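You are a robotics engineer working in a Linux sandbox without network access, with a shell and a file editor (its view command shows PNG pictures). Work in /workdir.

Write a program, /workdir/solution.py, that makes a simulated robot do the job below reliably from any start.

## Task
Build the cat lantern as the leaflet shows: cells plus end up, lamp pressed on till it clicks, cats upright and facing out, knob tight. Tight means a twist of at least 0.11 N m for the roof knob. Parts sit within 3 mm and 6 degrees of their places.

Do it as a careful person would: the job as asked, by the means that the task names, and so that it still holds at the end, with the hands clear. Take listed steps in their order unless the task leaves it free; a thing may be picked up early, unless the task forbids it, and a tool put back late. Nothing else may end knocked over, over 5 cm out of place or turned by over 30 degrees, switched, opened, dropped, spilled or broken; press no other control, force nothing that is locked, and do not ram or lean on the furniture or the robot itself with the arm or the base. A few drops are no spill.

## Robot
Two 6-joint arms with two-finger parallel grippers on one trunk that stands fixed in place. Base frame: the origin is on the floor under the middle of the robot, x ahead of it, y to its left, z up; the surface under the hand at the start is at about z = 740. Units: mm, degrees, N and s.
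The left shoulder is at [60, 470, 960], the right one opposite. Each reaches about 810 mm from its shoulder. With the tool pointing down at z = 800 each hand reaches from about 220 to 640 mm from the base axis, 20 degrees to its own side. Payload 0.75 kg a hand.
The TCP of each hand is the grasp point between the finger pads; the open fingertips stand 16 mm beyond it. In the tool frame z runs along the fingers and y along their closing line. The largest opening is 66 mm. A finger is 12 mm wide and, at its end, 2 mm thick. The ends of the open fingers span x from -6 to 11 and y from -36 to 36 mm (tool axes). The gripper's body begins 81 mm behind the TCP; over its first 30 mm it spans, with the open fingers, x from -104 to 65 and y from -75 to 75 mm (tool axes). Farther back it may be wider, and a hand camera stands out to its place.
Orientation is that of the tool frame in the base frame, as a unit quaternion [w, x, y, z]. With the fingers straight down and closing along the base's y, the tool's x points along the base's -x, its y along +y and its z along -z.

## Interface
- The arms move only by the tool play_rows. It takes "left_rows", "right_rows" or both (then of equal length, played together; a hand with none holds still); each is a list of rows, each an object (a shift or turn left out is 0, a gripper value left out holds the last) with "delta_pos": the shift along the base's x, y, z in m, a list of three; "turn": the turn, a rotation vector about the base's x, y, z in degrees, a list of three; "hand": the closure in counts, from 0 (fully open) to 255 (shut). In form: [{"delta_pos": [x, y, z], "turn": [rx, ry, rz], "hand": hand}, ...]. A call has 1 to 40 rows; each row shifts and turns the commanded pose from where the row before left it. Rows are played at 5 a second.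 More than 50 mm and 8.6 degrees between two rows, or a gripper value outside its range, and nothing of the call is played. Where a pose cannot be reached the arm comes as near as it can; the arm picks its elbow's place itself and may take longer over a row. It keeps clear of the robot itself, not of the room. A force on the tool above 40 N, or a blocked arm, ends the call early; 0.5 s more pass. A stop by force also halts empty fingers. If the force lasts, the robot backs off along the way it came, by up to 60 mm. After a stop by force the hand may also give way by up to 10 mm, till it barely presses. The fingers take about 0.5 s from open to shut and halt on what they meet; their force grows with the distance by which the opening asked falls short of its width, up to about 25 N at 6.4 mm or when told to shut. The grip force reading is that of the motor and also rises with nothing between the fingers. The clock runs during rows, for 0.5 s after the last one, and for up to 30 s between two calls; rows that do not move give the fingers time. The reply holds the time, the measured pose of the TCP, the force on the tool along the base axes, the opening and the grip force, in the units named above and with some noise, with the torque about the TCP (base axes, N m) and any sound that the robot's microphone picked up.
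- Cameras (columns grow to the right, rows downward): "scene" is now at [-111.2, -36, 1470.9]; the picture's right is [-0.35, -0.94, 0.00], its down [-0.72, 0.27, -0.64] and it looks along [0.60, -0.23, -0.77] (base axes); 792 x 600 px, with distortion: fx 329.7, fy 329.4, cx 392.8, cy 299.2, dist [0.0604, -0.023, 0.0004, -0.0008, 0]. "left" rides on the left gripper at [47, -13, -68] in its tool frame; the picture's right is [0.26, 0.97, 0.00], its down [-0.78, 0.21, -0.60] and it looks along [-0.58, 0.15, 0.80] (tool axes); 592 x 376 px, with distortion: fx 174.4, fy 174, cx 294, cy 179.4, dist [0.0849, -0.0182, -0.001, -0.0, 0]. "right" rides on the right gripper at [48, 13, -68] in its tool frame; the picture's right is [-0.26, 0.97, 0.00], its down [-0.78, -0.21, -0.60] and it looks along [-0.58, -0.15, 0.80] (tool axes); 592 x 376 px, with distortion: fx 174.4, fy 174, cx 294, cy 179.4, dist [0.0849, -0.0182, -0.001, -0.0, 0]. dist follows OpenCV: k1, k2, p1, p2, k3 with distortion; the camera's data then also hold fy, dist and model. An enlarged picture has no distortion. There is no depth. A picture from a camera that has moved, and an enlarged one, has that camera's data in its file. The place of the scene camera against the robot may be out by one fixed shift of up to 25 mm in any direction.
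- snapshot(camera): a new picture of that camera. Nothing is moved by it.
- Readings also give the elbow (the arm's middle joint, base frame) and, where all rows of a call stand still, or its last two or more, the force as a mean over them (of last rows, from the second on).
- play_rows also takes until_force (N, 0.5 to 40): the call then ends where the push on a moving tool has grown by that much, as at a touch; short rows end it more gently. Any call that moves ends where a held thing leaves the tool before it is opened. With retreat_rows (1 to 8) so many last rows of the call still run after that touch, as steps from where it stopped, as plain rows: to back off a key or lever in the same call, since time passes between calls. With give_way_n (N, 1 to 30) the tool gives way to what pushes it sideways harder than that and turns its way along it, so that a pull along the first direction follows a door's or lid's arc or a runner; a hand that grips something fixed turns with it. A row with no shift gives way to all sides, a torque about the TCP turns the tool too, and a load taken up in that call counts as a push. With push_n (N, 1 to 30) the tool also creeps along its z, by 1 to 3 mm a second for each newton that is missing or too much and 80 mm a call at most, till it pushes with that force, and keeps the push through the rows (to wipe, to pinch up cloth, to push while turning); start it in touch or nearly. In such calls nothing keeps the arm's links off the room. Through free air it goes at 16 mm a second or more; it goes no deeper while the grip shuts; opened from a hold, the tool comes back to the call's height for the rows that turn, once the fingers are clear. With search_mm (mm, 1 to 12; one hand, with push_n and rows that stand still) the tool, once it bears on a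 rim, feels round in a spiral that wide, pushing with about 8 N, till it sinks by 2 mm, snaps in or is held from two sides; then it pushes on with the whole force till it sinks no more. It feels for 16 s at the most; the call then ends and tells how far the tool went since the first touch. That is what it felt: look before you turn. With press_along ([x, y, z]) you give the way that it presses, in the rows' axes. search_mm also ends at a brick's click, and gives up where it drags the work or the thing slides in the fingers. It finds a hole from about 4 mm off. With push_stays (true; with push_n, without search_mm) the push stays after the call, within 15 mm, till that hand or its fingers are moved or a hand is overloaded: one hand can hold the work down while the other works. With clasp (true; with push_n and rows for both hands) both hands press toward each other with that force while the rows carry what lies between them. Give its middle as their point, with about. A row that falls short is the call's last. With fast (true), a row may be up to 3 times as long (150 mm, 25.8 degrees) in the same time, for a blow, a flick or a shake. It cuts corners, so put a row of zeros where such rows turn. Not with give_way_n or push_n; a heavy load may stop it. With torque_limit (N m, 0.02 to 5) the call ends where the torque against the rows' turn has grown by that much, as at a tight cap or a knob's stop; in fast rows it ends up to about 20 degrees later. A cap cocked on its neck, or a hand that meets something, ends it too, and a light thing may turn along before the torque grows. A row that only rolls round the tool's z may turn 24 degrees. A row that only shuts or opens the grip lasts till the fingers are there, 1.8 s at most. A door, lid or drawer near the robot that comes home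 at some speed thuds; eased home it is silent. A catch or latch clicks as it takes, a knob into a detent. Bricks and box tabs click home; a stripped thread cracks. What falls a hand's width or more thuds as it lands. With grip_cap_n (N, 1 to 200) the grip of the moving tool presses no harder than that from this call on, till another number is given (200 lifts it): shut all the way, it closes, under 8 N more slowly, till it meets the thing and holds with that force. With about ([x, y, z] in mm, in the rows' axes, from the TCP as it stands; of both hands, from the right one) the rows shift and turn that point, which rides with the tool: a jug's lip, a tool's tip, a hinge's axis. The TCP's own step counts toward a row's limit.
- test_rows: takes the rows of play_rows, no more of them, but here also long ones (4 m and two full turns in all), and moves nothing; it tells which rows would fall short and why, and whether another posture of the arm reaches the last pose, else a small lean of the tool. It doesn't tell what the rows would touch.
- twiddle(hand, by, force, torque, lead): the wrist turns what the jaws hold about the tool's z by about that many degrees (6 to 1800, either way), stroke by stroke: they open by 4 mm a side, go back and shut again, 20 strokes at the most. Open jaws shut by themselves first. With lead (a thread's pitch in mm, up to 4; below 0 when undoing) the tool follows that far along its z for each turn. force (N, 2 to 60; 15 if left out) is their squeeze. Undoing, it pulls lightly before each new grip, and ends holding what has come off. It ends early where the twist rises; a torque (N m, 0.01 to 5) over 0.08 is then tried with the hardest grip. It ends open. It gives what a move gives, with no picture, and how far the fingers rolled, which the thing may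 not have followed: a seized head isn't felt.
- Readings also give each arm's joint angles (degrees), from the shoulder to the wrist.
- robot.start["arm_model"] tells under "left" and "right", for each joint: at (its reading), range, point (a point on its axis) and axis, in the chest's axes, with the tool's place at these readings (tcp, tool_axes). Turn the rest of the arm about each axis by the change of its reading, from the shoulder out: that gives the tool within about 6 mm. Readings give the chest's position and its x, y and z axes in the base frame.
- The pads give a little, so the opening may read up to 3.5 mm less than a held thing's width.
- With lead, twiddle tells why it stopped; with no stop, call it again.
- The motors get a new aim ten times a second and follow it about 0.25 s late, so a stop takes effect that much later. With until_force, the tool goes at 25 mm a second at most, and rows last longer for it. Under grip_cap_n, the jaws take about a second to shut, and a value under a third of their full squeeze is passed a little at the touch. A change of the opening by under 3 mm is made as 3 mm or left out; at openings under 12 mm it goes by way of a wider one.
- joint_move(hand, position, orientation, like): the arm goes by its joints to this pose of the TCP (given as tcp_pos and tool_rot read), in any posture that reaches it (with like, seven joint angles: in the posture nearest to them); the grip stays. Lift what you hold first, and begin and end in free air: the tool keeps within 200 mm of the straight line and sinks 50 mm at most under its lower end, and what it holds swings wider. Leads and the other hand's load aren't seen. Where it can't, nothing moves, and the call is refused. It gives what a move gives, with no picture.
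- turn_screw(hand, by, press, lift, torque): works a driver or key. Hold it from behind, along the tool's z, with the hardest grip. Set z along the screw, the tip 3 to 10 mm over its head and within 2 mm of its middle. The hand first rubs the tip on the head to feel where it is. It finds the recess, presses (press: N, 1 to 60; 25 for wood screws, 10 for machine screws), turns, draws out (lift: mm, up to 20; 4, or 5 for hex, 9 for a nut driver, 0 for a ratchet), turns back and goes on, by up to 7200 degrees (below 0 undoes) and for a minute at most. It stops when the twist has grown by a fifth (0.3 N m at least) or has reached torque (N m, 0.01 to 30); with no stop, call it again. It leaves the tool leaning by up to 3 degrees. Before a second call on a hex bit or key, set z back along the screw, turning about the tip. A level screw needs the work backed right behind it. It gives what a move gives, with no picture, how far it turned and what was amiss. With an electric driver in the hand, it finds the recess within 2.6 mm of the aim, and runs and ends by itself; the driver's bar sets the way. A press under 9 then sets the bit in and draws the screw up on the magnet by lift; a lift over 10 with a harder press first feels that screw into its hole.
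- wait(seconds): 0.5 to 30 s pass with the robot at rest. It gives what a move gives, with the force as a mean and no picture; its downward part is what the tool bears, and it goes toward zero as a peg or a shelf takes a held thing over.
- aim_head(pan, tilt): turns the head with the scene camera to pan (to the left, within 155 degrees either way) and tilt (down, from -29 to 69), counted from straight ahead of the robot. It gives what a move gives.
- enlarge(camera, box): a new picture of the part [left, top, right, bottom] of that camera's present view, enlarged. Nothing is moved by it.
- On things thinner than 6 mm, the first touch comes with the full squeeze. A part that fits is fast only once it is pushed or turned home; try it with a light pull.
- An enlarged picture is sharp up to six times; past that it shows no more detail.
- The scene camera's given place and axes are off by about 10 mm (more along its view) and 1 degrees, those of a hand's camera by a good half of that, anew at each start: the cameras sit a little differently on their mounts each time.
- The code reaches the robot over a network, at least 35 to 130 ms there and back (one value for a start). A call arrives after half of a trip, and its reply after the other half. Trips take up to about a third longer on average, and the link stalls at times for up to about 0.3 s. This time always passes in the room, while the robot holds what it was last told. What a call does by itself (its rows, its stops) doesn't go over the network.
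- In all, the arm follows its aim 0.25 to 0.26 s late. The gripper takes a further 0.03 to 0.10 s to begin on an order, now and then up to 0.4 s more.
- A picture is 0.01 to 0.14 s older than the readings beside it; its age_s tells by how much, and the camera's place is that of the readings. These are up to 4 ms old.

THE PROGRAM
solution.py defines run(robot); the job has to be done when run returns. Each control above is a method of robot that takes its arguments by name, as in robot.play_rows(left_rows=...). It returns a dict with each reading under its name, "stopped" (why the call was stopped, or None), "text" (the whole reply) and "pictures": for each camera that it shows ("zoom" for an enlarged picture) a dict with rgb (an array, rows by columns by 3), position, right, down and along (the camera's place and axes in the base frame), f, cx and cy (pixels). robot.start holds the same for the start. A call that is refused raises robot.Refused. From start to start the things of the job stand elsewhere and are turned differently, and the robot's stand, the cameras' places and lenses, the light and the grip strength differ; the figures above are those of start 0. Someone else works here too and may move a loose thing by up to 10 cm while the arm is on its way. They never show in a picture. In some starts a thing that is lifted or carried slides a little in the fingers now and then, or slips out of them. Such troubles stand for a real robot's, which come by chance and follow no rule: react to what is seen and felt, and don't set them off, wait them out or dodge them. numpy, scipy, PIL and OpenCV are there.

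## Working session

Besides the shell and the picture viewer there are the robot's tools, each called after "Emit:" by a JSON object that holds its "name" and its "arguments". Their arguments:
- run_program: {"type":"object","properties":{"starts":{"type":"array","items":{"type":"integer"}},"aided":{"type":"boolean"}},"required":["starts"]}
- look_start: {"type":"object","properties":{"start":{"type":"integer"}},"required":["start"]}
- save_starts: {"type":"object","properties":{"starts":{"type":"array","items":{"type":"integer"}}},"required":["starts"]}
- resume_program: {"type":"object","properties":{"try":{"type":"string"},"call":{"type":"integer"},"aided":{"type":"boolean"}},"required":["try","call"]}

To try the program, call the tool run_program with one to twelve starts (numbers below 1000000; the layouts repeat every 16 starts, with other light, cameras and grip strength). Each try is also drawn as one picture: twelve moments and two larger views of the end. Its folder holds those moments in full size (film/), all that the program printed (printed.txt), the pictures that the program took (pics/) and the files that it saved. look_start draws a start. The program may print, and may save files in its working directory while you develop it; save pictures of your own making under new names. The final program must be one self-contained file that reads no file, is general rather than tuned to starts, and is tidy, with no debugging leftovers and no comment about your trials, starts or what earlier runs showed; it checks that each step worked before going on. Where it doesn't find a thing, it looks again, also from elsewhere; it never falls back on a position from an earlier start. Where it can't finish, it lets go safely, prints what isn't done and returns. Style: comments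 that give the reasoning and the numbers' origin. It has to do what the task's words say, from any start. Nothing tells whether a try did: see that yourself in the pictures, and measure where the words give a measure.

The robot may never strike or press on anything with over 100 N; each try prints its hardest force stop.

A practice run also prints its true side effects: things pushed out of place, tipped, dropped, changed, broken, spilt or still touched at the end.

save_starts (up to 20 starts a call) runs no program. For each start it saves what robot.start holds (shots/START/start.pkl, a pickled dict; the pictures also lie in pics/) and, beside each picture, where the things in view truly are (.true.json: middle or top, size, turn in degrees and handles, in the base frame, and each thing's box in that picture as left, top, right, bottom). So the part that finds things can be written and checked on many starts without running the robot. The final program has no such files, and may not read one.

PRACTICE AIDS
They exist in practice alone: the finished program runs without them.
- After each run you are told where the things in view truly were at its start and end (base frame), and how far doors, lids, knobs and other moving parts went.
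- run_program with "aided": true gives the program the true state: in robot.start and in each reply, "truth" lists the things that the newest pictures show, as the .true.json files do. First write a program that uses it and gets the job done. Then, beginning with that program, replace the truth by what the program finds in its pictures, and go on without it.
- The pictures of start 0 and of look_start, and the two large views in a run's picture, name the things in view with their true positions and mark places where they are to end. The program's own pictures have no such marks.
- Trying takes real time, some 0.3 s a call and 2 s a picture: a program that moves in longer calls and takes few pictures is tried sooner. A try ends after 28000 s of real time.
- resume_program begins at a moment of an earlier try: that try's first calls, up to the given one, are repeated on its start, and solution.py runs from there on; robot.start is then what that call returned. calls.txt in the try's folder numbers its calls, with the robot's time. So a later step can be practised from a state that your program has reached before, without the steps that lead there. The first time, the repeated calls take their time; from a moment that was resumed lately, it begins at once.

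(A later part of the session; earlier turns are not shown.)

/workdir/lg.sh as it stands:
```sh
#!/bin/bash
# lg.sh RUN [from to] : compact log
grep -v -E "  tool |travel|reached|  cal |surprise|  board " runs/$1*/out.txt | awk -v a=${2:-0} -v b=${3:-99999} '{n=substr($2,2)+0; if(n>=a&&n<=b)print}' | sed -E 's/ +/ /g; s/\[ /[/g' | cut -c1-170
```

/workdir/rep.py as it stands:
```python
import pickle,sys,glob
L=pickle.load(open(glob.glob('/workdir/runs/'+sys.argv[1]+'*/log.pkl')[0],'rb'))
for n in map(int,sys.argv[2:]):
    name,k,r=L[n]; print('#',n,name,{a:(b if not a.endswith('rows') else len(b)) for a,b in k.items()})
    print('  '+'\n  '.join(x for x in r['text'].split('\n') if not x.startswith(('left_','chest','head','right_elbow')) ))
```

Emit:
{"name": "run_program", "arguments": {"starts": [101,102,103,104,105,106,110,111]}}

```text
start 101: the program ran to its end; ended at 852 s after 489 calls; force stops 0; side effects: none; picture: runs/022_start101/film.png
truly, at the start (base frame, mm): alkaline cell middle [247.0, 170.0, 765.0], turned 5.0 degrees; alkaline cell middle [337.0, 119.0, 779.0], turned 29.0 degrees; alkaline cell middle [267.0, -149.0, 779.0], turned -145.0 degrees; lamp diffuser middle [345.0, -324.0, 763.0], turned 51.0 degrees; corner post middle [382.0, -8.0, 801.0], turned -90.0 degrees; corner post middle [382.0, -58.0, 801.0], turned -90.0 degrees; corner post middle [437.0, -8.0, 801.0], turned -90.0 degrees; corner post middle [437.0, -58.0, 801.0], turned -90.0 degrees; corner post middle [492.0, -8.0, 801.0], turned -90.0 degrees; corner post middle [492.0, -58.0, 801.0], turned -90.0 degrees; cat panel middle [383.0, 145.0, 789.0], turned -90.0 degrees; cat panel middle [383.0, 65.0, 789.0], turned -90.0 degrees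; cat panel middle [438.0, 145.0, 789.0], turned -90.0 degrees; cat panel middle [438.0, 65.0, 789.0], turned -90.0 degrees; cat panel middle [493.0, 145.0, 789.0], turned -90.0 degrees; cat panel middle [493.0, 65.0, 789.0], turned -90.0 degrees
truly, at the end (base frame, mm): alkaline cell middle [247.0, 170.0, 765.0], turned 5.0 degrees; alkaline cell middle [337.0, 119.0, 779.0], turned 29.0 degrees; alkaline cell middle [267.0, -149.0, 779.0], turned -145.0 degrees; lamp diffuser middle [345.0, -324.0, 763.0], turned 51.0 degrees; corner post middle [436.0, -208.0, 808.0], turned -151.0 degrees; corner post middle [390.0, -126.0, 808.0], turned -150.0 degrees; corner post middle [343.0, -153.0, 808.0], turned -90.0 degrees; corner post middle [343.0, -207.0, 808.0], turned -150.0 degrees; corner post middle [437.0, -153.0, 808.0], turned -90.0 degrees; corner post middle [390.0, -234.0, 808.0], turned -90.0 degrees; cat panel middle [366.0, -221.0, 809.0], turned -30.0 degrees; cat panel middle [437.0, -180.0, 809.0], turned 90.0 degrees; cat panel middle [343.0, -180.0, 809.0], turned -90.0 degrees; cat panel middle [413.0, -140.0, 809.0], turned 151.0 degrees; cat panel middle [494.0, 145.0, 789.0], turned -90.0 degrees; cat panel middle [558.0, 114.0, 749.0], turned -30.0 degrees
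Stopped: no hand can bring a panel to its place.  Not done: cell, cell, cell, lamp, diffuser, panel, panel, top frame, roof, knob, tightening the knob
 851.6 #489 END real 1663 cpu 270

start 102: the program ran to its end; ended at 1028 s after 608 calls; force stops 0; side effects: none; picture: runs/022_start102/film.png
truly, at the start (base frame, mm): alkaline cell middle [376.0, 249.0, 765.0], turned -58.0 degrees; alkaline cell middle [448.0, 193.0, 779.0], turned 143.0 degrees; alkaline cell middle [381.0, 134.0, 779.0], turned -95.0 degrees; lamp diffuser middle [393.0, -78.0, 763.0], turned 24.0 degrees; corner post middle [482.0, 42.0, 801.0], turned -90.0 degrees; corner post middle [482.0, -8.0, 801.0], turned -90.0 degrees; corner post middle [537.0, 42.0, 801.0], turned -90.0 degrees; corner post middle [537.0, -8.0, 801.0], turned -90.0 degrees; corner post middle [592.0, 42.0, 801.0], turned -90.0 degrees; corner post middle [592.0, -8.0, 801.0], turned -90.0 degrees; cat panel middle [483.0, 195.0, 789.0], turned -90.0 degrees; cat panel middle [483.0, 115.0, 789.0], turned -90.0 degrees; cat panel middle [538.0, 195.0, 789.0], turned -90.0 degrees; cat panel middle [538.0, 115.0, 789.0], turned -90.0 degrees; cat panel middle [593.0, 195.0, 789.0], turned -90.0 degrees; cat panel middle [593.0, 115.0, 789.0], turned -90.0 degrees
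truly, at the end (base frame, mm): alkaline cell middle [376.0, 249.0, 765.0], turned -58.0 degrees; alkaline cell middle [436.0, 169.0, 779.0], turned 144.0 degrees; alkaline cell middle [371.0, 109.0, 779.0], turned -94.0 degrees; lamp diffuser middle [386.0, -103.0, 763.0], turned 24.0 degrees; corner post middle [483.0, -99.0, 808.0], turned -149.0 degrees; corner post middle [530.0, -125.0, 808.0], turned -89.0 degrees; corner post middle [437.0, -181.0, 808.0], turned -149.0 degrees; corner post middle [485.0, -207.0, 808.0], turned -88.0 degrees; corner post middle [436.0, -127.0, 808.0], turned -90.0 degrees; corner post middle [531.0, -179.0, 808.0], turned -29.0 degrees; cat panel middle [530.0, -153.0, 809.0], turned 91.0 degrees; cat panel middle [506.0, -112.0, 809.0], turned 151.0 degrees; cat panel middle [528.0, 172.0, 789.0], turned -89.0 degrees; cat panel middle [509.0, -18.0, 765.0], turned -150.0 degrees; cat panel middle [461.0, -194.0, 809.0], turned -29.0 degrees; cat panel middle [585.0, 93.0, 789.0], turned -89.0 degrees
Stopped: no hand can bring a panel to its place.  Not done: cell, cell, cell, lamp, diffuser, panel, panel, panel, top frame, roof, knob, tightening the knob
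1027.8 #608 END real 2075 cpu 321

start 103: the program ran to its end; ended at 2626 s after 876 calls; force stops 0; side effects: none; picture: runs/022_start103/film.png
truly, at the start (base frame, mm): alkaline cell middle [325.0, 148.0, 765.0], turned 14.0 degrees; alkaline cell middle [398.0, 53.0, 779.0], turned 69.0 degrees; alkaline cell middle [279.0, -60.0, 747.0], turned 87.0 degrees; lamp diffuser middle [348.0, -216.0, 763.0], turned 142.0 degrees; corner post middle [432.0, -58.0, 801.0], turned -90.0 degrees; corner post middle [432.0, -108.0, 801.0], turned -90.0 degrees; corner post middle [487.0, -58.0, 801.0], turned -90.0 degrees; corner post middle [487.0, -108.0, 801.0], turned -90.0 degrees; corner post middle [542.0, -58.0, 801.0], turned -90.0 degrees; corner post middle [542.0, -108.0, 801.0], turned -90.0 degrees; cat panel middle [433.0, 95.0, 789.0], turned -90.0 degrees; cat panel middle [433.0, 15.0, 789.0], turned -90.0 degrees; cat panel middle [488.0, 95.0, 789.0], turned -90.0 degrees; cat panel middle [488.0, 15.0, 789.0], turned -90.0 degrees; cat panel middle [543.0, 95.0, 789.0], turned -90.0 degrees; cat panel middle [543.0, 15.0, 789.0], turned -90.0 degrees
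truly, at the end (base frame, mm): alkaline cell middle [325.0, 148.0, 765.0], turned 14.0 degrees; alkaline cell middle [397.0, 53.0, 779.0], turned 69.0 degrees; alkaline cell middle [278.0, -60.0, 747.0], turned 87.0 degrees; lamp diffuser middle [347.0, -216.0, 763.0], turned 142.0 degrees; corner post middle [486.0, -258.0, 808.0], turned -152.0 degrees; corner post middle [392.0, -257.0, 808.0], turned -150.0 degrees; corner post middle [393.0, -203.0, 808.0], turned -91.0 degrees; corner post middle [440.0, -176.0, 808.0], turned -150.0 degrees; corner post middle [486.0, -204.0, 808.0], turned -90.0 degrees; corner post middle [439.0, -284.0, 808.0], turned -91.0 degrees; cat panel middle [465.0, -218.0, 797.0], turned -53.0 degrees; cat panel middle [486.0, -231.0, 809.0], turned 90.0 degrees; cat panel middle [488.0, 95.0, 789.0], turned -90.0 degrees; cat panel middle [463.0, -190.0, 809.0], turned 150.0 degrees; cat panel middle [543.0, 95.0, 789.0], turned -90.0 degrees; cat panel middle [543.0, 15.0, 789.0], turned -90.0 degrees
Stopped: a panel is nowhere to be seen.  Not done: cell, cell, cell, lamp, diffuser, panel, panel, panel, panel, top frame, roof, knob, tightening the knob
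2625.7 #876 END real 4594 cpu 2021

start 104: the program ran to its end; ended at 1230 s after 742 calls; force stops 0; side effects: none; picture: runs/022_start104/film.png
truly, at the start (base frame, mm): alkaline cell middle [399.0, 318.0, 747.0], turned 3.0 degrees; alkaline cell middle [373.0, 234.0, 779.0], turned -48.0 degrees; alkaline cell middle [279.0, -63.0, 747.0], turned -91.0 degrees; lamp diffuser middle [348.0, -275.0, 763.0], turned -78.0 degrees; corner post middle [432.0, 92.0, 801.0], turned -90.0 degrees; corner post middle [432.0, 42.0, 801.0], turned -90.0 degrees; corner post middle [487.0, 92.0, 801.0], turned -90.0 degrees; corner post middle [487.0, 42.0, 801.0], turned -90.0 degrees; corner post middle [542.0, 92.0, 801.0], turned -90.0 degrees; corner post middle [542.0, 42.0, 801.0], turned -90.0 degrees; cat panel middle [433.0, 245.0, 789.0], turned -90.0 degrees; cat panel middle [433.0, 165.0, 789.0], turned -90.0 degrees; cat panel middle [488.0, 245.0, 789.0], turned -90.0 degrees; cat panel middle [488.0, 165.0, 789.0], turned -90.0 degrees; cat panel middle [543.0, 245.0, 789.0], turned -90.0 degrees; cat panel middle [543.0, 165.0, 789.0], turned -90.0 degrees
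truly, at the end (base frame, mm): alkaline cell middle [399.0, 318.0, 747.0], turned 3.0 degrees; alkaline cell middle [372.0, 234.0, 779.0], turned -48.0 degrees; alkaline cell middle [279.0, -63.0, 747.0], turned -91.0 degrees; lamp diffuser middle [348.0, -275.0, 763.0], turned -78.0 degrees; corner post middle [487.0, -107.0, 808.0], turned -150.0 degrees; corner post middle [487.0, -53.0, 808.0], turned -90.0 degrees; corner post middle [393.0, -53.0, 808.0], turned -89.0 degrees; corner post middle [440.0, -134.0, 808.0], turned 150.0 degrees; corner post middle [394.0, -107.0, 808.0], turned -150.0 degrees; corner post middle [440.0, -26.0, 808.0], turned -30.0 degrees; cat panel middle [464.0, -40.0, 809.0], turned 150.0 degrees; cat panel middle [463.0, -121.0, 809.0], turned 30.0 degrees; cat panel middle [487.0, -80.0, 809.0], turned 91.0 degrees; cat panel middle [417.0, -121.0, 809.0], turned -30.0 degrees; cat panel middle [417.0, -39.0, 809.0], turned -150.0 degrees; cat panel middle [394.0, -81.0, 809.0], turned -90.0 degrees
The lantern is built.
1229.5 #742 END real 2349 cpu 375

start 105: the program ran to its end; ended at 1341 s after 749 calls; force stops 0; side effects: none; picture: runs/022_start105/film.png
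truly, at the start (base frame, mm): alkaline cell middle [343.0, 109.0, 779.0], turned 10.0 degrees; alkaline cell middle [318.0, 55.0, 779.0], turned -168.0 degrees; alkaline cell middle [228.0, -45.0, 747.0], turned -94.0 degrees; lamp diffuser middle [342.0, -53.0, 763.0], turned 144.0 degrees; corner post middle [382.0, -8.0, 801.0], turned -90.0 degrees; corner post middle [382.0, -58.0, 801.0], turned -90.0 degrees; corner post middle [437.0, -8.0, 801.0], turned -90.0 degrees; corner post middle [437.0, -58.0, 801.0], turned -90.0 degrees; corner post middle [492.0, -8.0, 801.0], turned -90.0 degrees; corner post middle [492.0, -58.0, 801.0], turned -90.0 degrees; cat panel middle [383.0, 145.0, 789.0], turned -90.0 degrees; cat panel middle [383.0, 65.0, 789.0], turned -90.0 degrees; cat panel middle [438.0, 145.0, 789.0], turned -90.0 degrees; cat panel middle [438.0, 65.0, 789.0], turned -90.0 degrees; cat panel middle [493.0, 145.0, 789.0], turned -90.0 degrees; cat panel middle [493.0, 65.0, 789.0], turned -90.0 degrees
truly, at the end (base frame, mm): alkaline cell middle [342.0, 108.0, 779.0], turned 10.0 degrees; alkaline cell middle [317.0, 54.0, 779.0], turned -168.0 degrees; alkaline cell middle [228.0, -45.0, 747.0], turned -94.0 degrees; lamp diffuser middle [341.0, -54.0, 763.0], turned 144.0 degrees; corner post middle [436.0, -209.0, 808.0], turned -151.0 degrees; corner post middle [342.0, -207.0, 808.0], turned -151.0 degrees; corner post middle [343.0, -153.0, 808.0], turned -90.0 degrees; corner post middle [478.0, -178.0, 771.0], turned -128.0 degrees; corner post middle [390.0, -127.0, 808.0], turned -151.0 degrees; corner post middle [388.0, -235.0, 808.0], turned 29.0 degrees; cat panel middle [364.0, -221.0, 809.0], turned -31.0 degrees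; cat panel middle [436.0, -181.0, 809.0], turned 90.0 degrees; cat panel middle [342.0, -181.0, 809.0], turned -91.0 degrees; cat panel middle [414.0, -141.0, 809.0], turned 149.0 degrees; cat panel middle [411.0, -222.0, 809.0], turned 29.0 degrees; cat panel middle [366.0, -140.0, 809.0], turned -151.0 degrees
The lantern is built.
1340.9 #749 END real 2655 cpu 666

start 106: the program ran to its end; ended at 377 s after 197 calls; force stops 0; side effects: none; picture: runs/022_start106/film.png
truly, at the start (base frame, mm): alkaline cell middle [349.0, 317.0, 779.0], turned -146.0 degrees; alkaline cell middle [284.0, 209.0, 779.0], turned -177.0 degrees; alkaline cell middle [287.0, 61.0, 779.0], turned 7.0 degrees; lamp diffuser middle [265.0, -49.0, 763.0], turned -47.0 degrees; corner post middle [382.0, 142.0, 801.0], turned -90.0 degrees; corner post middle [382.0, 92.0, 801.0], turned -90.0 degrees; corner post middle [437.0, 142.0, 801.0], turned -90.0 degrees; corner post middle [437.0, 92.0, 801.0], turned -90.0 degrees; corner post middle [492.0, 142.0, 801.0], turned -90.0 degrees; corner post middle [492.0, 92.0, 801.0], turned -90.0 degrees; cat panel middle [383.0, 295.0, 789.0], turned -90.0 degrees; cat panel middle [383.0, 215.0, 789.0], turned -90.0 degrees; cat panel middle [438.0, 295.0, 789.0], turned -90.0 degrees; cat panel middle [438.0, 215.0, 789.0], turned -90.0 degrees; cat panel middle [493.0, 295.0, 789.0], turned -90.0 degrees; cat panel middle [493.0, 215.0, 789.0], turned -90.0 degrees
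truly, at the end (base frame, mm): alkaline cell middle [349.0, 317.0, 779.0], turned -146.0 degrees; alkaline cell middle [284.0, 209.0, 779.0], turned -177.0 degrees; alkaline cell middle [287.0, 61.0, 779.0], turned 7.0 degrees; lamp diffuser middle [265.0, -49.0, 763.0], turned -47.0 degrees; corner post middle [437.0, -3.0, 808.0], turned -90.0 degrees; corner post middle [437.0, -57.0, 808.0], turned -149.0 degrees; corner post middle [437.0, 142.0, 801.0], turned -90.0 degrees; corner post middle [437.0, 92.0, 801.0], turned -90.0 degrees; corner post middle [390.0, 24.0, 808.0], turned -150.0 degrees; corner post middle [438.0, 118.0, 762.0], turned -115.0 degrees; cat panel middle [384.0, 295.0, 789.0], turned -90.0 degrees; cat panel middle [384.0, 215.0, 789.0], turned -90.0 degrees; cat panel middle [439.0, 295.0, 789.0], turned -90.0 degrees; cat panel middle [439.0, 215.0, 789.0], turned -90.0 degrees; cat panel middle [494.0, 295.0, 789.0], turned -90.0 degrees; cat panel middle [494.0, 215.0, 789.0], turned -90.0 degrees
Stopped: no hand can bring a post to its place.  Not done: cell, cell, cell, lamp, diffuser, post, post, post, panel, panel, panel, panel, panel, panel, top frame, roof, knob, tightening the knob
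 376.9 #197 END real 752 cpu 184

start 110: the program ran to its end; ended at 443 s after 229 calls; force stops 0; side effects: none; picture: runs/022_start110/film.png
truly, at the start (base frame, mm): alkaline cell middle [447.0, 215.0, 747.0], turned -178.0 degrees; alkaline cell middle [361.0, 121.0, 779.0], turned -56.0 degrees; alkaline cell middle [362.0, 61.0, 779.0], turned -113.0 degrees; lamp diffuser middle [370.0, -264.0, 763.0], turned -176.0 degrees; corner post middle [482.0, -8.0, 801.0], turned -90.0 degrees; corner post middle [482.0, -58.0, 801.0], turned -90.0 degrees; corner post middle [537.0, -8.0, 801.0], turned -90.0 degrees; corner post middle [537.0, -58.0, 801.0], turned -90.0 degrees; corner post middle [592.0, -8.0, 801.0], turned -90.0 degrees; corner post middle [592.0, -58.0, 801.0], turned -90.0 degrees; cat panel middle [483.0, 145.0, 789.0], turned -90.0 degrees; cat panel middle [483.0, 65.0, 789.0], turned -90.0 degrees; cat panel middle [538.0, 145.0, 789.0], turned -90.0 degrees; cat panel middle [538.0, 65.0, 789.0], turned -90.0 degrees; cat panel middle [593.0, 145.0, 789.0], turned -90.0 degrees; cat panel middle [593.0, 65.0, 789.0], turned -90.0 degrees
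truly, at the end (base frame, mm): alkaline cell middle [447.0, 215.0, 747.0], turned -178.0 degrees; alkaline cell middle [361.0, 121.0, 779.0], turned -56.0 degrees; alkaline cell middle [362.0, 61.0, 779.0], turned -113.0 degrees; lamp diffuser middle [370.0, -264.0, 763.0], turned -176.0 degrees; corner post middle [536.0, -153.0, 808.0], turned -90.0 degrees; corner post middle [489.0, -126.0, 808.0], turned -150.0 degrees; corner post middle [442.0, -153.0, 808.0], turned -90.0 degrees; corner post middle [536.0, -207.0, 808.0], turned -148.0 degrees; corner post middle [592.0, -8.0, 801.0], turned -90.0 degrees; corner post middle [664.0, -57.0, 748.0], turned -42.0 degrees; cat panel middle [484.0, 145.0, 789.0], turned -90.0 degrees; cat panel middle [484.0, 65.0, 789.0], turned -90.0 degrees; cat panel middle [539.0, 145.0, 789.0], turned -90.0 degrees; cat panel middle [539.0, 65.0, 789.0], turned -90.0 degrees; cat panel middle [594.0, 145.0, 789.0], turned -90.0 degrees; cat panel middle [594.0, 65.0, 789.0], turned -90.0 degrees
Stopped: no hand can bring a post to its place.  Not done: cell, cell, cell, lamp, diffuser, post, post, panel, panel, panel, panel, panel, panel, top frame, roof, knob, tightening the knob
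 443.2 #229 END real 1008 cpu 213

start 111: the program ran to its end; ended at 941 s after 533 calls; force stops 0; side effects: none; picture: runs/022_start111/film.png
truly, at the start (base frame, mm): alkaline cell middle [406.0, 294.0, 779.0], turned -131.0 degrees; alkaline cell middle [362.0, 144.0, 779.0], turned 139.0 degrees; alkaline cell middle [368.0, 61.0, 779.0], turned 152.0 degrees; lamp diffuser middle [423.0, -149.0, 763.0], turned 82.0 degrees; corner post middle [432.0, 142.0, 801.0], turned -90.0 degrees; corner post middle [432.0, 92.0, 801.0], turned -90.0 degrees; corner post middle [487.0, 142.0, 801.0], turned -90.0 degrees; corner post middle [487.0, 92.0, 801.0], turned -90.0 degrees; corner post middle [542.0, 142.0, 801.0], turned -90.0 degrees; corner post middle [542.0, 92.0, 801.0], turned -90.0 degrees; cat panel middle [433.0, 295.0, 789.0], turned -90.0 degrees; cat panel middle [433.0, 215.0, 789.0], turned -90.0 degrees; cat panel middle [488.0, 295.0, 789.0], turned -90.0 degrees; cat panel middle [488.0, 215.0, 789.0], turned -90.0 degrees; cat panel middle [543.0, 295.0, 789.0], turned -90.0 degrees; cat panel middle [543.0, 215.0, 789.0], turned -90.0 degrees
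truly, at the end (base frame, mm): alkaline cell middle [403.0, 294.0, 779.0], turned -130.0 degrees; alkaline cell middle [360.0, 144.0, 779.0], turned 139.0 degrees; alkaline cell middle [367.0, 61.0, 779.0], turned 153.0 degrees; lamp diffuser middle [422.0, -149.0, 763.0], turned 82.0 degrees; corner post middle [486.0, -2.0, 808.0], turned -89.0 degrees; corner post middle [486.0, -57.0, 808.0], turned -29.0 degrees; corner post middle [392.0, -4.0, 808.0], turned -89.0 degrees; corner post middle [440.0, -84.0, 808.0], turned -89.0 degrees; corner post middle [438.0, 24.0, 808.0], turned -149.0 degrees; corner post middle [393.0, -58.0, 808.0], turned -149.0 degrees; cat panel middle [486.0, -30.0, 809.0], turned 91.0 degrees; cat panel middle [462.0, 11.0, 809.0], turned 151.0 degrees; cat panel middle [487.0, 295.0, 789.0], turned -90.0 degrees; cat panel middle [487.0, 215.0, 789.0], turned -90.0 degrees; cat panel middle [350.0, -19.0, 774.0], turned 50.0 degrees; cat panel middle [542.0, 216.0, 789.0], turned -90.0 degrees
Stopped: the panel cannot be made out in the hand.  Not done: cell, cell, cell, lamp, diffuser, panel, panel, panel, panel, top frame, roof, knob, tightening the knob
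 940.7 #533 END real 1829 cpu 329
```

```bash
cd /workdir; for s in 101 102 103 104 105 106 110 111; do echo "== $s"; grep -E "INJECT|TROUBLE|GAVE|found|doubtful|CAT|Traceback|  board" runs/022_start$s/out.txt | awk '{n=substr($2,2)+0; if(n>45)print}' | sed -E 's/ +/ /g; s/\[ /[/g' | cut -c1-130 | uniq -f2 | head -36; done
```

```text
== 101
 115.2 #49 found cell 0.74 [-123.89 31.61 26.06] 0.03
 115.2 #49 found diffuser 0.73 [-44.76 -143.94 8.63] 0.41
 115.2 #49 found lamp 0.67 [-102.62 151.97 9.8 ] 0.08
 115.2 #49 found cell 0.65 [-52.98 298.93 24.94] 0.10
 115.2 #49 found knob 0.63 [-93.13 -48.77 13.52] 0.17
 115.2 #49 found cell 0.62 [-143.55 349.79 11.5 ] 0.26
 115.2 #49 doubtful roof 0.52 [31.56 -341.13 28.69] 0.16
 156.7 #52 found roof 0.65 [31.38 -341.08 28.91] 0.19
 208.1 #81 board 0.83 [-0.27 -0.2 0. 0. -0. -0. ]
 225.9 #93 INJECT lift post [45.97 171.34 71.37]
 228.2 #95 TROUBLE the post is not where it was
 273.8 #131 board 0.82 [-0.33 -0.27 0. 0. -0. -0.01]
 315.7 #163 board 0.82 [-0.36 -0.35 0. 0. -0. -0.03]
 337.1 #176 INJECT carry post [-2.44 92.77 74.86]
 339.2 #178 TROUBLE the right arm met something on its way
 346.2 #182 board 0.83 [-0.22 -0.32 0. 0. -0. 0.02]
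 358.0 #192 found post 0.72 [-2.81 91.51 45.36] 0.35
 434.9 #224 board 0.82 [-0.35 0. -0. -0. -0. -0.03]
 475.6 #256 board 0.84 [-0.36 -0.03 0. -0. -0. -0.04]
 520.9 #289 board 0.84 [-0.43 0. -0. -0. -0. -0.03]
 576.6 #325 board 0.79 [-0.44 -0.11 -0. 0. -0. -0.01]
 595.1 #337 INJECT lift panel [-5.57 325.28 65.38]
 597.2 #339 TROUBLE the panel is not where it was
 702.1 #411 board 0.82 [-0.39 -0.04 -0. -0. -0. -0.04]
 784.8 #466 INJECT carry panel [102.24 243.16 79.75]
 786.9 #468 TROUBLE the right arm met something on its way
 796.0 #474 TROUBLE the panel is not where it was
 817.0 #488 found panel 0.63 [168.58 294.33 -4.61] 95.17
 817.0 #488 TROUBLE no hand can bring a panel to its place
 817.0 #488 GAVE UP no hand can bring a panel to its place
== 102
 117.9 #51 found cell 0.72 [-109.12 263.92 25.15] 0.17
 117.9 #51 found lamp 0.71 [-84.4 185.12 9.73] 0.31
 117.9 #51 found cell 0.70 [-42.05 322.81 25.09] 0.06
 117.9 #51 found diffuser 0.68 [-97. 52.14 8.96] 0.38
 117.9 #51 found cell 0.65 [-113.95 378.49 10.99] 0.26
 117.9 #51 found roof 0.65 [-101.33 -326.34 29.35] 0.21
 117.9 #51 found knob 0.65 [28.43 -279.01 13.13] 0.10
 189.7 #79 board 0.81 [-0.42 -0.27 -0. 0. -0. -0.04]
 206.6 #95 board 0.82 [-0.37 -0.4 0. 0. -0. -0.03]
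 226.8 #109 INJECT lift post [-9.35 171.93 70.33]
 233.6 #114 board 0.76 [6.27 22.8 0. 0. -0. -0.94]
 233.6 #116 TROUBLE the post cannot be made out in the hand
 258.8 #132 TROUBLE the post has turned in the fingers
 289.9 #154 board 0.77 [-0.1 0.24 -0. -0. -0. -0.05]
 337.6 #189 board 0.81 [0.28 0.28 -0. 0. -0. 0.04]
 410.8 #241 INJECT carry post [47.93 124.59 107.96]
 412.9 #243 TROUBLE the right arm met something on its way
 418.2 #249 TROUBLE the post is not where it was
 426.6 #252 board 0.80 [0.31 0.2 -0. 0. -0. 0.04]
 437.0 #262 found post 0.57 [40.66 79.36 20.23] 86.09
 475.9 #267 TROUBLE the post has moved
 560.5 #319 board 0.82 [-0.18 -0.19 -0. 0. -0. 0.03]
 608.5 #353 board 0.84 [-0.33 -0.1 -0. 0. -0. 0.03]
 693.8 #407 board 0.79 [-0.26 -0.22 -0. -0. -0. 0.01]
 742.1 #445 INJECT lift panel [-5.7 325.28 61.44]
 744.1 #447 TROUBLE the panel is not where it was
 826.5 #501 board 0.83 [0.18 -0.25 -0. 0. -0. -0.02]
 902.5 #547 board 0.83 [0.2 -0.28 -0. 0. -0. -0.04]
 937.6 #572 board 0.83 [0.24 -0.3 -0. 0. -0. -0.04]
 970.9 #590 INJECT carry panel [-31.03 184.2 147.92]
 972.7 #592 TROUBLE the left arm met something on its way
 981.0 #597 board 0.82 [-0.51 -0.16 -0. 0. 0. 0.12]
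 992.5 #607 found panel 0.70 [26.73 135.01 11.07] 106.63
 992.5 #607 TROUBLE no hand can bring a panel to its place
 992.5 #607 GAVE UP no hand can bring a panel to its place
== 103
 127.3 #53 found diffuser 0.68 [-92.01 14.05 8.94] 0.58
 127.3 #53 found lamp 0.68 [-105.29 73.26 10.83] 0.20
 127.3 #53 found cell 0.67 [-113.91 378.2 12.19] 4.84
 127.3 #53 found cell 0.66 [-42.04 282.91 25.11] 0.16
 127.3 #53 found knob 0.61 [-118.14 -54.76 13.6 ] 0.14
 127.3 #53 found roof 0.60 [-82.82 -191.61 24.15] 0.77
 127.3 #53 doubtful cell 0.55 [-161.31 170.43 -6.86] 88.73
 168.2 #56 found cell 0.55 [-161.07 170.46 -7.17] 89.14
 230.8 #97 board 0.83 [-0.21 -0.21 0. 0. -0. 0.01]
 294.0 #142 INJECT lift post [101.66 122.64 70.16]
 295.9 #144 TROUBLE the post is not where it was
 335.1 #174 board 0.85 [-0.31 -0.05 -0. -0. -0. -0.03]
 379.0 #206 board 0.84 [-0.33 -0.19 -0. 0. -0. -0.01]
 423.2 #239 board 0.85 [-0.24 -0.2 0. 0. -0. -0.04]
 444.0 #252 INJECT carry post [56.66 45.25 78.49]
 446.1 #254 TROUBLE the right arm met something on its way
 469.2 #269 found post 0.63 [57.29 45.95 45.78] 0.53
 630.2 #358 INJECT lift panel [-4.49 245.61 61.32]
 632.1 #360 TROUBLE the panel is not where it was
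 690.1 #398 board 0.83 [0.68 0.09 -0. -0. -0. -0.15]
 716.5 #415 INJECT carry panel [4.03 24.28 167.38]
 718.6 #417 TROUBLE the right arm met something on its way
 741.4 #432 doubtful panel 0.44 [160.31 185.82 -8.35] 85.14
 782.7 #435 doubtful panel 0.35 [5.34 22.87 63.72] 8.30
 796.7 #437 doubtful panel 0.33 [95.54 551.41 -13.87] 91.14
 817.9 #440 doubtful panel 0.29 [130.39 -70.51 2.48] 93.97
 878.0 #458 doubtful panel 0.30 [-100.22 -345.33 -0.73] 90.21
 919.0 #461 doubtful panel 0.27 [-76.62 551.92 -12.1 ] 85.07
 935.4 #464 doubtful panel 0.27 [129.4 19.88 20.78] 87.53
 951.1 #467 doubtful panel 0.26 [53.06 347.23 7.17] 103.81
1059.9 #502 doubtful panel 0.41 [-65.62 362.99 23.34] 90.06
1093.9 #504 doubtful panel 0.38 [158.36 110.45 -1.52] 82.46
1112.9 #507 doubtful panel 0.37 [-122.8 63.23 30.28] 14.57
1126.9 #509 doubtful panel 0.36 [-79.81 -106.25 1.7 ] 90.93
1188.3 #524 doubtful panel 0.39 [160.57 185.9 -8.36] 84.99
1229.6 #527 doubtful panel 0.36 [5.39 22.81 63.8 ] 8.38
== 104
 119.3 #53 found lamp 0.72 [-100.08 212.77 10.59] 0.04
 119.3 #53 found diffuser 0.72 [-91.86 -194.81 8.62] 0.56
 119.3 #53 found cell 0.68 [-67.07 313.74 25.16] 0.08
 119.3 #53 found knob 0.60 [-84.09 -259.53 13.59] 0.35
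 119.3 #53 found roof 0.72 [-99.44 -386.05 25.79] 15.77
 119.3 #53 doubtful cell 0.54 [-40.84 397.51 -6.78] 90.22
 152.9 #55 found cell 0.58 [-40.99 397.33 -6.56] 89.65
 152.9 #55 doubtful cell 0.49 [-161.04 17.79 -6.23] 87.99
 168.5 #58 doubtful cell 0.27 [23.09 82.89 7.12] 90.21
 182.1 #61 found cell 0.52 [-160.27 17.04 -7.19] 89.43
 207.4 #71 INJECT lift post [103.07 120.58 72.35]
 210.0 #73 TROUBLE the post is not where it was
 214.8 #79 TROUBLE the post has moved
 257.0 #110 board 0.79 [-0.34 0.03 -0. -0. -0. 0.04]
 310.7 #147 board 0.79 [-0.35 -0.25 -0. -0. -0. -0.05]
 330.7 #160 INJECT carry post [-6.66 173.3 143.71]
 332.7 #162 TROUBLE the right arm met something on its way
 337.8 #168 TROUBLE the post is not where it was
 347.8 #172 board 0.80 [-0.25 -0.3 -0. 0. -0. 0.01]
 358.5 #182 found post 0.67 [-4.61 103.12 13.21] 107.32
 470.0 #238 board 0.81 [-0.3 -0.31 0. 0. -0. -0.04]
 518.5 #272 board 0.75 [-0.47 -0.4 0. 0. -0. -0.07]
 565.5 #306 board 0.81 [0.18 0.47 -0. -0. -0. 0.07]
 611.9 #341 board 0.81 [0.21 0.21 0. -0. -0. 0.08]
 631.7 #353 INJECT lift panel [-6.94 325.35 60.39]
 633.5 #355 TROUBLE the panel is not where it was
 685.2 #391 board 0.76 [0.51 0.22 0. -0. -0. 0.04]
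 793.6 #466 board 0.81 [0.54 0.13 -0. -0. -0. 0.07]
 896.6 #538 board 0.79 [-0.09 -0.03 0. -0. -0. -0.11]
 923.9 #556 INJECT carry panel [52.35 243.61 111.16]
 926.5 #558 TROUBLE the left arm met something on its way
 935.9 #564 TROUBLE the panel is not where it was
 945.1 #568 board 0.79 [0.26 -0.01 -0. -0. -0. 0.05]
 954.4 #578 found panel 0.73 [64.13 242.49 14.28] 91.17
1040.8 #615 CAT [0. 0. -0.05 0.04]
1049.0 #620 CAT [0.87 0.12 0. 0. ]
== 105
 113.1 #49 found lamp 0.70 [-143.14 363.67 8.53] 35.24
 113.1 #49 found diffuser 0.66 [-47.85 127.03 8.77] 0.44
 113.1 #49 found knob 0.65 [-54.75 -132.98 13.2 ] 0.06
 113.1 #49 found cell 0.64 [-46.94 288.93 24.93] 0.11
 113.1 #49 found cell 0.64 [-71.95 234.99 24.99] 0.13
 113.1 #49 found roof 0.58 [-105.89 -288.87 29.97] 0.30
 113.1 #49 doubtful cell 0.53 [-162.17 135.01 -6.76] 89.42
 152.8 #52 found cell 0.58 [-161.84 134.92 -7.2 ] 89.87
 177.9 #61 INJECT lift post [-8.53 120.91 64.58]
 179.8 #63 TROUBLE the post is not where it was
 185.4 #69 TROUBLE the post has moved
 225.9 #99 board 0.83 [-0.44 -0.41 0. 0. -0. -0.02]
 265.3 #131 board 0.85 [-0.22 -0.29 0. 0. -0. 0. ]
 309.8 #167 board 0.83 [-0.45 -0.19 0. 0. -0. -0.02]
 330.0 #180 INJECT carry post [106.42 125.5 93.77]
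 332.0 #182 TROUBLE the right arm met something on its way
 336.9 #188 TROUBLE the post is not where it was
 344.9 #191 board 0.86 [-0.23 -0.23 -0. 0. -0. 0.02]
 355.3 #201 doubtful post 0.29 [48.08 86.08 12.28] 114.56
 553.5 #251 found post 0.62 [53.93 83.86 9.72] 88.35
 702.5 #324 board 0.84 [-0.32 -0.03 -0. -0. -0. 0.01]
 744.4 #357 board 0.84 [-0.31 -0.1 -0. -0. -0. 0.01]
 783.9 #389 board 0.84 [-0.39 -0.2 -0. 0. -0. -0.02]
 809.8 #405 INJECT lift panel [49.01 245.17 57.38]
 811.6 #407 TROUBLE the panel is not where it was
 849.5 #432 TROUBLE the panel cannot be made out in the hand
 944.9 #468 TROUBLE the panel has turned in the fingers
 986.6 #491 board 0.82 [-0.59 -0.38 -0. 0. -0. 0.04]
1163.9 #622 board 0.84 [0.1 0.12 0. 0. -0. 0.05]
1193.6 #644 INJECT carry panel [103.59 245.19 92.24]
1195.5 #646 TROUBLE the right arm met something on its way
1247.8 #684 board 0.85 [0.74 0.97 0. 0. -0. -0.1 ]
1334.9 #745 board 0.84 [0.29 0.05 -0. -0. -0. -0.01]
== 106
 113.7 #51 found lamp 0.70 [-143.21 343.61 7.5 ] 34.15
 113.7 #51 found cell 0.69 [-106.08 238.82 25.08] 0.22
 113.7 #51 found cell 0.67 [-40.87 346.86 24.85] 0.08
 113.7 #51 found knob 0.64 [-36.78 -145.98 13.21] 0.30
 113.7 #51 found cell 0.60 [-103.39 90.95 25.36] 0.32
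 113.7 #51 found roof 0.59 [-53.72 -334.93 28.49] 0.32
 113.7 #51 found diffuser 0.58 [-125.24 -18.83 9.24] 0.22
 180.4 #79 board 0.78 [-0.4 0.2 -0. -0. -0. 0.04]
 197.4 #91 INJECT lift post [101.67 172.36 66.27]
 199.3 #93 TROUBLE the post is not where it was
 239.8 #124 board 0.77 [-0.28 -0.01 -0. -0. -0. 0.04]
 290.7 #160 board 0.78 [-0.55 -0.07 -0. -0. -0. -0.07]
 315.8 #174 INJECT carry post [102.94 120.76 127.44]
 319.0 #176 TROUBLE the left arm met something on its way
 324.7 #182 TROUBLE the post is not where it was
 333.5 #186 board 0.80 [0.19 -0.16 -0. -0. -0. 0.07]
 342.9 #196 found post 0.58 [47.96 147.89 8.86] 90.55
 342.9 #196 TROUBLE no hand can bring a post to its place
 342.9 #196 GAVE UP no hand can bring a post to its place
== 110
 121.0 #51 found diffuser 0.70 [-120.01 -83.68 8.99] 0.40
 121.0 #51 found lamp 0.69 [-133.94 182.13 10.47] 0.57
 121.0 #51 found cell 0.68 [-128.31 241.03 25.37] 0.40
 121.0 #51 found knob 0.64 [-8.5 -264. 13. ] 0.20
 121.0 #51 found roof 0.61 [-118.91 -313.06 29.85] 0.23
 121.0 #51 found cell 0.58 [-42.42 394.79 -6.94] 90.16
 121.0 #51 doubtful cell 0.56 [-128.94 300.95 25.08] 0.30
 154.9 #53 found cell 0.62 [-129.05 300.87 25.24] 0.26
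 187.5 #63 INJECT lift post [-8.06 174.23 68.19]
 190.4 #65 TROUBLE the post is not where it was
 228.3 #95 board 0.79 [-0.08 -0.3 -0. 0. -0. -0. ]
 381.0 #207 INJECT carry post [98.66 119.77 94.39]
 383.1 #209 TROUBLE the right arm met something on its way
 387.9 #215 TROUBLE the post is not where it was
 407.6 #228 doubtful post 0.51 [173.89 122.83 -4.72] 90.66
 407.6 #228 found post 0.53 [173.87 122.84 -4.66] 90.62
 407.6 #228 TROUBLE no hand can bring a post to its place
 407.6 #228 GAVE UP no hand can bring a post to its place
== 111
 118.2 #53 found lamp 0.72 [-122.27 -80.84 10.75] 0.60
 118.2 #53 found diffuser 0.71 [-16.67 -118.87 8.62] 0.41
 118.2 #53 found roof 0.68 [-110.89 -382.39 25.99] 13.74
 118.2 #53 found cell 0.66 [-34.03 323.79 24.97] 0.10
 118.2 #53 found cell 0.65 [-72.02 90.89 25.01] 0.03
 118.2 #53 found cell 0.64 [-78.17 173.85 25.11] 0.12
 118.2 #53 found knob 0.60 [-111.63 19.06 14.24] 0.32
 185.9 #82 board 0.80 [-0.33 -0.28 0. 0. -0. 0.03]
 226.1 #114 board 0.79 [-0.45 0.06 -0. -0. -0. 0.02]
 250.2 #127 INJECT lift post [-7.3 123.01 71.48]
 252.1 #129 TROUBLE the post is not where it was
 295.6 #163 board 0.81 [-0.4 0.12 -0. -0. -0. -0.01]
 320.6 #177 INJECT carry post [41.99 178.53 99.99]
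 322.5 #179 TROUBLE the left arm met something on its way
 327.7 #185 TROUBLE the post is not where it was
 336.4 #189 board 0.81 [-0.39 0.12 -0. -0. -0. -0.01]
 345.7 #199 found post 0.58 [-11.4 141.93 8.61] 89.87
 446.9 #247 board 0.80 [-0.43 -0.3 0. 0. -0. -0.04]
 495.7 #281 board 0.83 [-0.4 -0.11 -0. -0. -0. -0.01]
 539.9 #317 board 0.81 [-0.3 -0.29 0. 0. -0. 0.01]
 589.5 #349 board 0.80 [-0.15 -0.27 0. 0. -0. 0.06]
 605.5 #361 INJECT lift panel [-5.62 245.12 57.08]
 607.5 #363 TROUBLE the panel is not where it was
 658.2 #400 board 0.77 [-0.45 -0.24 0. 0. -0. 0.05]
 685.7 #414 INJECT carry panel [108.68 337.9 74.5 ]
 687.6 #416 TROUBLE the left arm met something on its way
 716.8 #438 TROUBLE the fingers did not get hold of the panel
 724.8 #443 TROUBLE the panel cannot be made out in the hand
 757.0 #466 TROUBLE the fingers did not get hold of the panel
 774.5 #472 TROUBLE the panel cannot be made out in the hand
 810.1 #490 TROUBLE the panel is not where it was
 821.0 #495 TROUBLE the panel cannot be made out in the hand
 921.7 #529 GAVE UP the panel cannot be made out in the hand
```

```bash
cd /workdir && ./lg.sh 022_start105 200 330 | head -90
```

```text
 355.3 #201 doubtful post 0.29 [48.08 86.08 12.28] 114.56
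 553.5 #251 found post 0.62 [53.93 83.86 9.72] 88.35
 553.5 #251 CHOSE post [53.93 83.86 9.72] right tilt 90.00 [0. 0. 50.]
 596.2 #257 measure post [(0.73, 246), (0.77, 582)] [0.74 0.67] [0.13 0.29 0.26 0.15 -0.02 -0.95]
 606.1 #262 gripped post 15.60 [0.6 0.32 -0.74 -0.01 -0.03 -0.12] [-5.2 -2.4 0.3]
 608.3 #263 bring right inf 0 inf 13.07
 615.7 #267 measure post [(0.62, 237), (0.66, 594)] [0.58 0.53 0.53] [0.07 0.41 -0.04 0.34 -0.26 0.36]
 623.7 #272 measure post [(0.54, 240), (0.81, 412)] [0.72 0.66] [0.94 -0.8 0.61 -0.59 -0. 0.59]
 627.3 #276 measure post [(0.56, 239), (0.8, 404)] [0.71 0.66] [-0.08 0.21 -0.04 0.06 0.06 0.16]
 636.2 #280 gripped post 15.60 [0.13 0.08 -0.22 0.17 -0.31 -0.09] [1.2 -2.2 0.7]
 639.7 #285 measure post [(0.7, 255), (0.61, 392)] [0.57 0.52 0.52] [0.55 0.07 -0.3 -0.31 -0.67 0.01]
 646.7 #286 bring left inf 0 inf 6.67
 650.8 #290 measure post [(0.81, 394), (0.57, 446)] [0.59 0.53 0.54] [-0.16 0.07 -0.17 0.18 0.43 0.01]
 659.0 #295 measure post [(0.81, 393), (0.73, 428)] [0.69 0.65] [-0.44 0.19 -0.22 0.02 -0.23 -0.27]
 666.3 #298 gripped post 15.60 [0.63 -0.68 -0.24 -0.08 0.29 -0.2 ] [0. 0.2 0.3]
 670.1 #303 measure post [(0.87, 427), (0.63, 478)] [0.65 0.6 ] [-0.52 0.23 -0.1 0.02 0.08 -0.06]
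 677.1 #304 bring right 0.01 0 inf inf
 683.2 #308 measure post [(0.73, 179), (0.58, 518)] [0.56 0.51 0.52] [-0.01 -0.04 0.13 -0.04 -0.03 0.32]
 687.1 #309 down 17 0 [1.71 -0.36 0.3 ] [5.9 3.7 -1. ]
 687.1 #313 measure post [(0.73, 152), (0.55, 519), (0.94, 195)] [0.66 0.6 ] [0.13 0.03 0.15 -0.02 -0.12 0.13]
 687.1 #313 line [1.44 -1.39 0. -0.1 -0.2 0.43] 17.70
 691.7 #314 down 8.40 0 [-0.04 -0.13 0.51] [-2.4 -1.2 -1.7]
 693.3 #315 down 7.40 2 [-0.12 -0.27 0.36] [1.7 1.2 -1.3]
 693.3 #319 measure post [(0.69, 127), (0.55, 518), (0.95, 238)] [0.66 0.61] [0.03 -0.02 -0.07 0.01 0.04 -0.06]
 693.3 #319 line [-0.19 0.2 0. -0.03 0.03 0.03] 7.60
 696.9 #320 down 0.00 0 [0.32 0.44 2.23] [-7.6 -4.8 -0.1]
 698.7 #321 down -1 2 [0.69 0.12 1.64] [4.8 3.9 2. ]
 702.5 #327 measure post [(0.61, 215), (0.7, 483)] [0.65 0.6 ] [0.04 0.17 0.67 -0.11 -0.09 0.24]
 702.5 #327 SEATED post [0.04 0.17 0.67 -0.11 -0.09 0.24]
 702.5 #327 mem 369
 702.5 #327 CHOSE post [-7.8 172.1 46.45] right tilt 7.00 [-0. 0. 74.]
```

```bash
cd /workdir && ./lg.sh 022_start102 100 135; python rep.py 022_start102 109 110 111 112 113 | cut -c1-400
```

```text
 214.3 #103 measure post [(1.0, 3), (0.86, 501)] [0.79 0.79] [1.05 -2.14 1.04 -0.27 -0.17 -0.09]
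 224.6 #108 gripped post 15.60 [0.6 -0.03 0.4 0.04 -0.26 0.04] [12.6 15.3 -0.7]
 226.8 #109 INJECT lift post [-9.35 171.93 70.33]
 229.3 #111 bring right 1.39 0 inf inf
 233.6 #116 measure post [(0.13, 61), (0.35, 266)] [0.23 0.16 0.25] [-7.77 5.34 -16.54 5.42 6.67 0.49]
 233.6 #116 TROUBLE the post cannot be made out in the hand
 233.6 #116 bring right 5.40 0 inf inf
 238.7 #120 measure post [(0.12, 49), (0.24, 363)] [0.19 0.21 0.19] [-1.98 2.43 -4.08 3.3 0.94 35.66]
 238.7 #120 TROUBLE the post cannot be made out in the hand
 238.7 #120 bring right 9.40 0 inf 16.94
 244.1 #124 measure post [(0.05, 44), (0.24, 335)] [0.21 0.18 0.15] [-0.59 -0.15 0.09 -0.06 -0.64 40.84]
 244.1 #124 TROUBLE the post cannot be made out in the hand
 244.1 #124 bring right 13.40 0 inf 16.94
 249.1 #128 measure post [(0.19, 43), (0.32, 317)] [0.21 0.23 0.23] [-8.92 5.39 -26.19 4.66 5.21 31.56]
 249.1 #128 TROUBLE the post cannot be made out in the hand
 249.1 #128 bring right 17.40 0 inf 16.94
 258.8 #132 measure post [(0.72, 232), (0.71, 295)] [0.31 0.25 0.31] [-13.06 11.45 -19.53 12.26 13.51 1.02]
 258.8 #132 TROUBLE the post has turned in the fingers
 258.8 #132 bring right 0.40 0 inf inf
# 109 play_rows {'right_rows': 8}
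  t: 226.8
  right_tcp_pos: [483.7, 31.9, 812.3]
  right_tool_rot: [0.219, -0.36, 0.901, 0.106]
  right_ft_force: [7.1, 8.2, -1.7]
  right_torque: [-0.08, 0.1, -0.04]
  right_gripper_width: 15.6
  right_finger_force: 33.5
  right_joint angles: [50.2, 54.6, 0.0, 54.3, -1.7, 43.0, 7.6]
  right joints allow a turn about the tool's z of: [160.0, -180.0]
# 110 play_rows {'right_rows': 1}
  t: 228.1
  right_tcp_pos: [483.8, 32.1, 812.4]
  right_tool_rot: [0.22, -0.36, 0.9, 0.107]
  right_ft_force: [1.1, 1.0, 0.7]
  right_mean force: [0.55, -0.22, -0.54]
  right_torque: [0.15, 0.01, -0.04]
  right_gripper_width: 28.5
  right_finger_force: 0.1
  right_joint angles: [50.2, 54.6, 0.0, 54.3, -1.7, 42.9, 7.6]
  right joints allow a turn about the tool's z of: [160.0, -180.0]
# 111 play_rows {'right_rows': 1}
  t: 229.3
  right_tcp_pos: [483.6, 31.7, 812.2]
  right_tool_rot: [0.218, -0.36, 0.901, 0.106]
  right_ft_force: [-2.5, -4.3, 0.2]
  right_mean force: [-2.48, -3.14, -0.04]
  right_torque: [0.29, -0.11, -0.03]
  right_gripper_width: 15.6
  right_finger_force: 33.4
  right_joint angles: [50.2, 54.6, 0.0, 54.3, -1.7, 43.1, 7.6]
  right joints allow a turn about the tool's z of: [160.0, -180.0]
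# 112 play_rows {'right_rows': 18}
  t: 233.6
  right_tcp_pos: [491.8, -84.1, 821.6]
  right_tool_rot: [0.239, 0.137, 0.961, -0.04]
  right_ft_force: [8.1, 9.0, -2.4]
  right_torque: [0.15, -0.16, 0.15]
  right_gripper_width: 15.6
  right_finger_force: 32.7
  right_joint angles: [50.4, 47.9, 0.0, 65.5, -30.4, 59.3, 80.7]
  right joints allow a turn about the tool's z of: [90.0, -250.0]
# 113 enlarge {'camera': 'right', 'box': [0, 0, 592, 376]}
  1.06 times; it has an f, cx and cy of its own
```

```bash
cd /workdir && ./lg.sh 022_start105 330 760 | grep -v "  measure\| measure \| line \|down" | head -90
```

```text
 717.2 #335 gripped post 15.60 [0.33 0.16 0.41 -0.21 0.18 -0.11] [8.8 11.9 0.3]
 719.2 #336 bring right 0.12 0 inf inf
 744.4 #360 SEATED post [-0.26 -0.12 0.82 0.39 0.38 0.02]
 744.4 #360 mem 369
 744.4 #360 CHOSE post [47.2 172.1 46.45] right tilt 15.00 [0. -0. 74.]
 758.5 #368 gripped post 15.60 [0.87 0.23 0.26 0.11 -0.01 -0.08] [6.3 8.2 -0.4]
 760.5 #369 bring right 0.25 0 inf inf
 783.9 #392 SEATED post [-0.33 0.25 -0.09 0.04 0.05 -0.51]
 783.9 #392 mem 369
 783.9 #392 CHOSE panel [48.61 245. 35.47] right tilt 37.00 [0. 0. 61.]
 807.6 #404 gripped panel 1.90 [0.27 0.44 -0.43 -0.07 -0.32 -0.35] [9.9 11.3 -0.4]
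 809.8 #405 INJECT lift panel [49.01 245.17 57.38]
 811.6 #407 TROUBLE the panel is not where it was
 814.0 #409 CHOSE panel [48.61 245. 35.47] right tilt 30.00 [0. 0. 61.]
 838.6 #427 gripped panel 2.30 [-0.66 -1.16 1.09 0.22 -0.03 1.05] [12.3 10.4 0.3]
 840.9 #428 bring right 2.89 8 inf inf
 849.5 #432 TROUBLE the panel cannot be made out in the hand
 849.5 #432 bring right 6.89 8 inf 13.54
 858.2 #436 TROUBLE the panel cannot be made out in the hand
 858.2 #436 bring right 10.89 8 inf 13.54
 867.1 #440 TROUBLE the panel cannot be made out in the hand
 867.1 #440 bring right 14.89 8 inf 13.54
 878.6 #444 TROUBLE the panel cannot be made out in the hand
 878.6 #444 bring right 14.89 8 inf 13.65
 888.9 #448 TROUBLE the panel cannot be made out in the hand
 888.9 #448 bring right 14.89 8 inf 13.69
 899.0 #452 TROUBLE the panel cannot be made out in the hand
 899.0 #452 bring right 14.89 8 inf 13.71
 910.3 #456 TROUBLE the panel cannot be made out in the hand
 910.3 #456 bring right 14.89 8 inf 13.72
 921.2 #460 TROUBLE the panel cannot be made out in the hand
 921.2 #460 bring right 14.89 8 inf 13.73
 931.8 #464 TROUBLE the panel cannot be made out in the hand
 931.8 #464 bring right 14.89 8 inf 13.75
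 944.9 #468 TROUBLE the panel has turned in the fingers
 944.9 #468 bring right 0.46 0 inf inf
 986.6 #494 SEATED panel [0.06 -0.22 -0.66 -0.26 0.03 -1.15]
 986.6 #494 mem 369
 986.6 #494 CHOSE panel [-6.39 325. 35.47] right tilt 45.00 [0. 0. 61.]
1005.7 #503 gripped panel 1.90 [1.12 0.03 -1.36 0.06 0.21 -0.14] [-4.1 -4.3 -0.2]
1007.7 #504 bring right 4.10 16 inf inf
1035.3 #528 SEATED panel [-0.61 -0.19 -1.86 0.82 0.25 -0.8 ]
1035.3 #528 mem 369
1035.3 #528 CHOSE panel [-6.39 245. 35.47] right tilt 22.00 [0. 0. 61.]
1060.2 #544 gripped panel 1.90 [0.8 -2.82 -0.86 0.47 0.08 -0.06] [8.5 9.7 1.1]
1062.2 #545 bring right 1.02 0 inf inf
1083.0 #558 BLOCKED panel
1113.1 #587 SEATED panel [-1.01 0.63 0.77 0.53 0.6 0.31]
1113.1 #587 mem 369
1113.1 #587 CHOSE panel [48.61 325. 35.47] left tilt 45.00 [0. 12. 62.]
1136.5 #601 gripped panel 1.90 [1.55 -0.15 -0.37 0.11 0.18 0.01] [-0.4 0. -0.1]
1138.5 #602 bring left 4.91 16 inf inf
1163.9 #625 SEATED panel [-0.51 0.58 0.3 0.33 0.23 -0.79]
1163.9 #625 mem 369
1163.9 #625 CHOSE panel [103.61 245. 35.47] right tilt 52.00 [0. 0. 61.]
1189.2 #642 gripped panel 1.90 [1.06 -0.77 -0.36 -0.04 0.12 -0.3 ] [13.7 11.3 0.4]
1191.2 #643 bring right 5.16 16 inf inf
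1193.6 #644 INJECT carry panel [103.59 245.19 92.24]
1195.5 #646 TROUBLE the right arm met something on its way
1196.5 #647 CHOSE panel [103.61 245. 35.47] right tilt 52.00 [0. 0. 61.]
1218.6 #662 gripped panel 1.90 [0.12 -0.14 -0.18 0.05 -0.19 -0.17] [11.4 9.6 -0.2]
1220.7 #663 bring right 5.51 16 inf inf
1247.8 #687 SEATED panel [0.73 -0.6 0.76 0.22 -0.96 -0.9 ]
1247.8 #687 mem 369
1247.8 #687 CHOSE panel [103.61 325. 35.47] left tilt 45.00 [0. 14. 26.]
1270.4 #700 gripped panel 1.90 [0.32 0.06 -0.03 0. 0.11 -0.02] [6.2 -1. 0.3]
1272.4 #701 bring left inf 0 inf 9.47
1292.1 #717 gripped panel 1.90 [0.09 0.22 -0.83 0. 0.11 0.04] [-0.5 -2.5 -0.1]
1302.1 #723 bring right 3.02 8 inf inf
1334.9 #748 SEATED panel [-1.26 0.28 0.45 0.28 1.09 -1.01]
1340.9 #749 END real 2655 cpu 666
```

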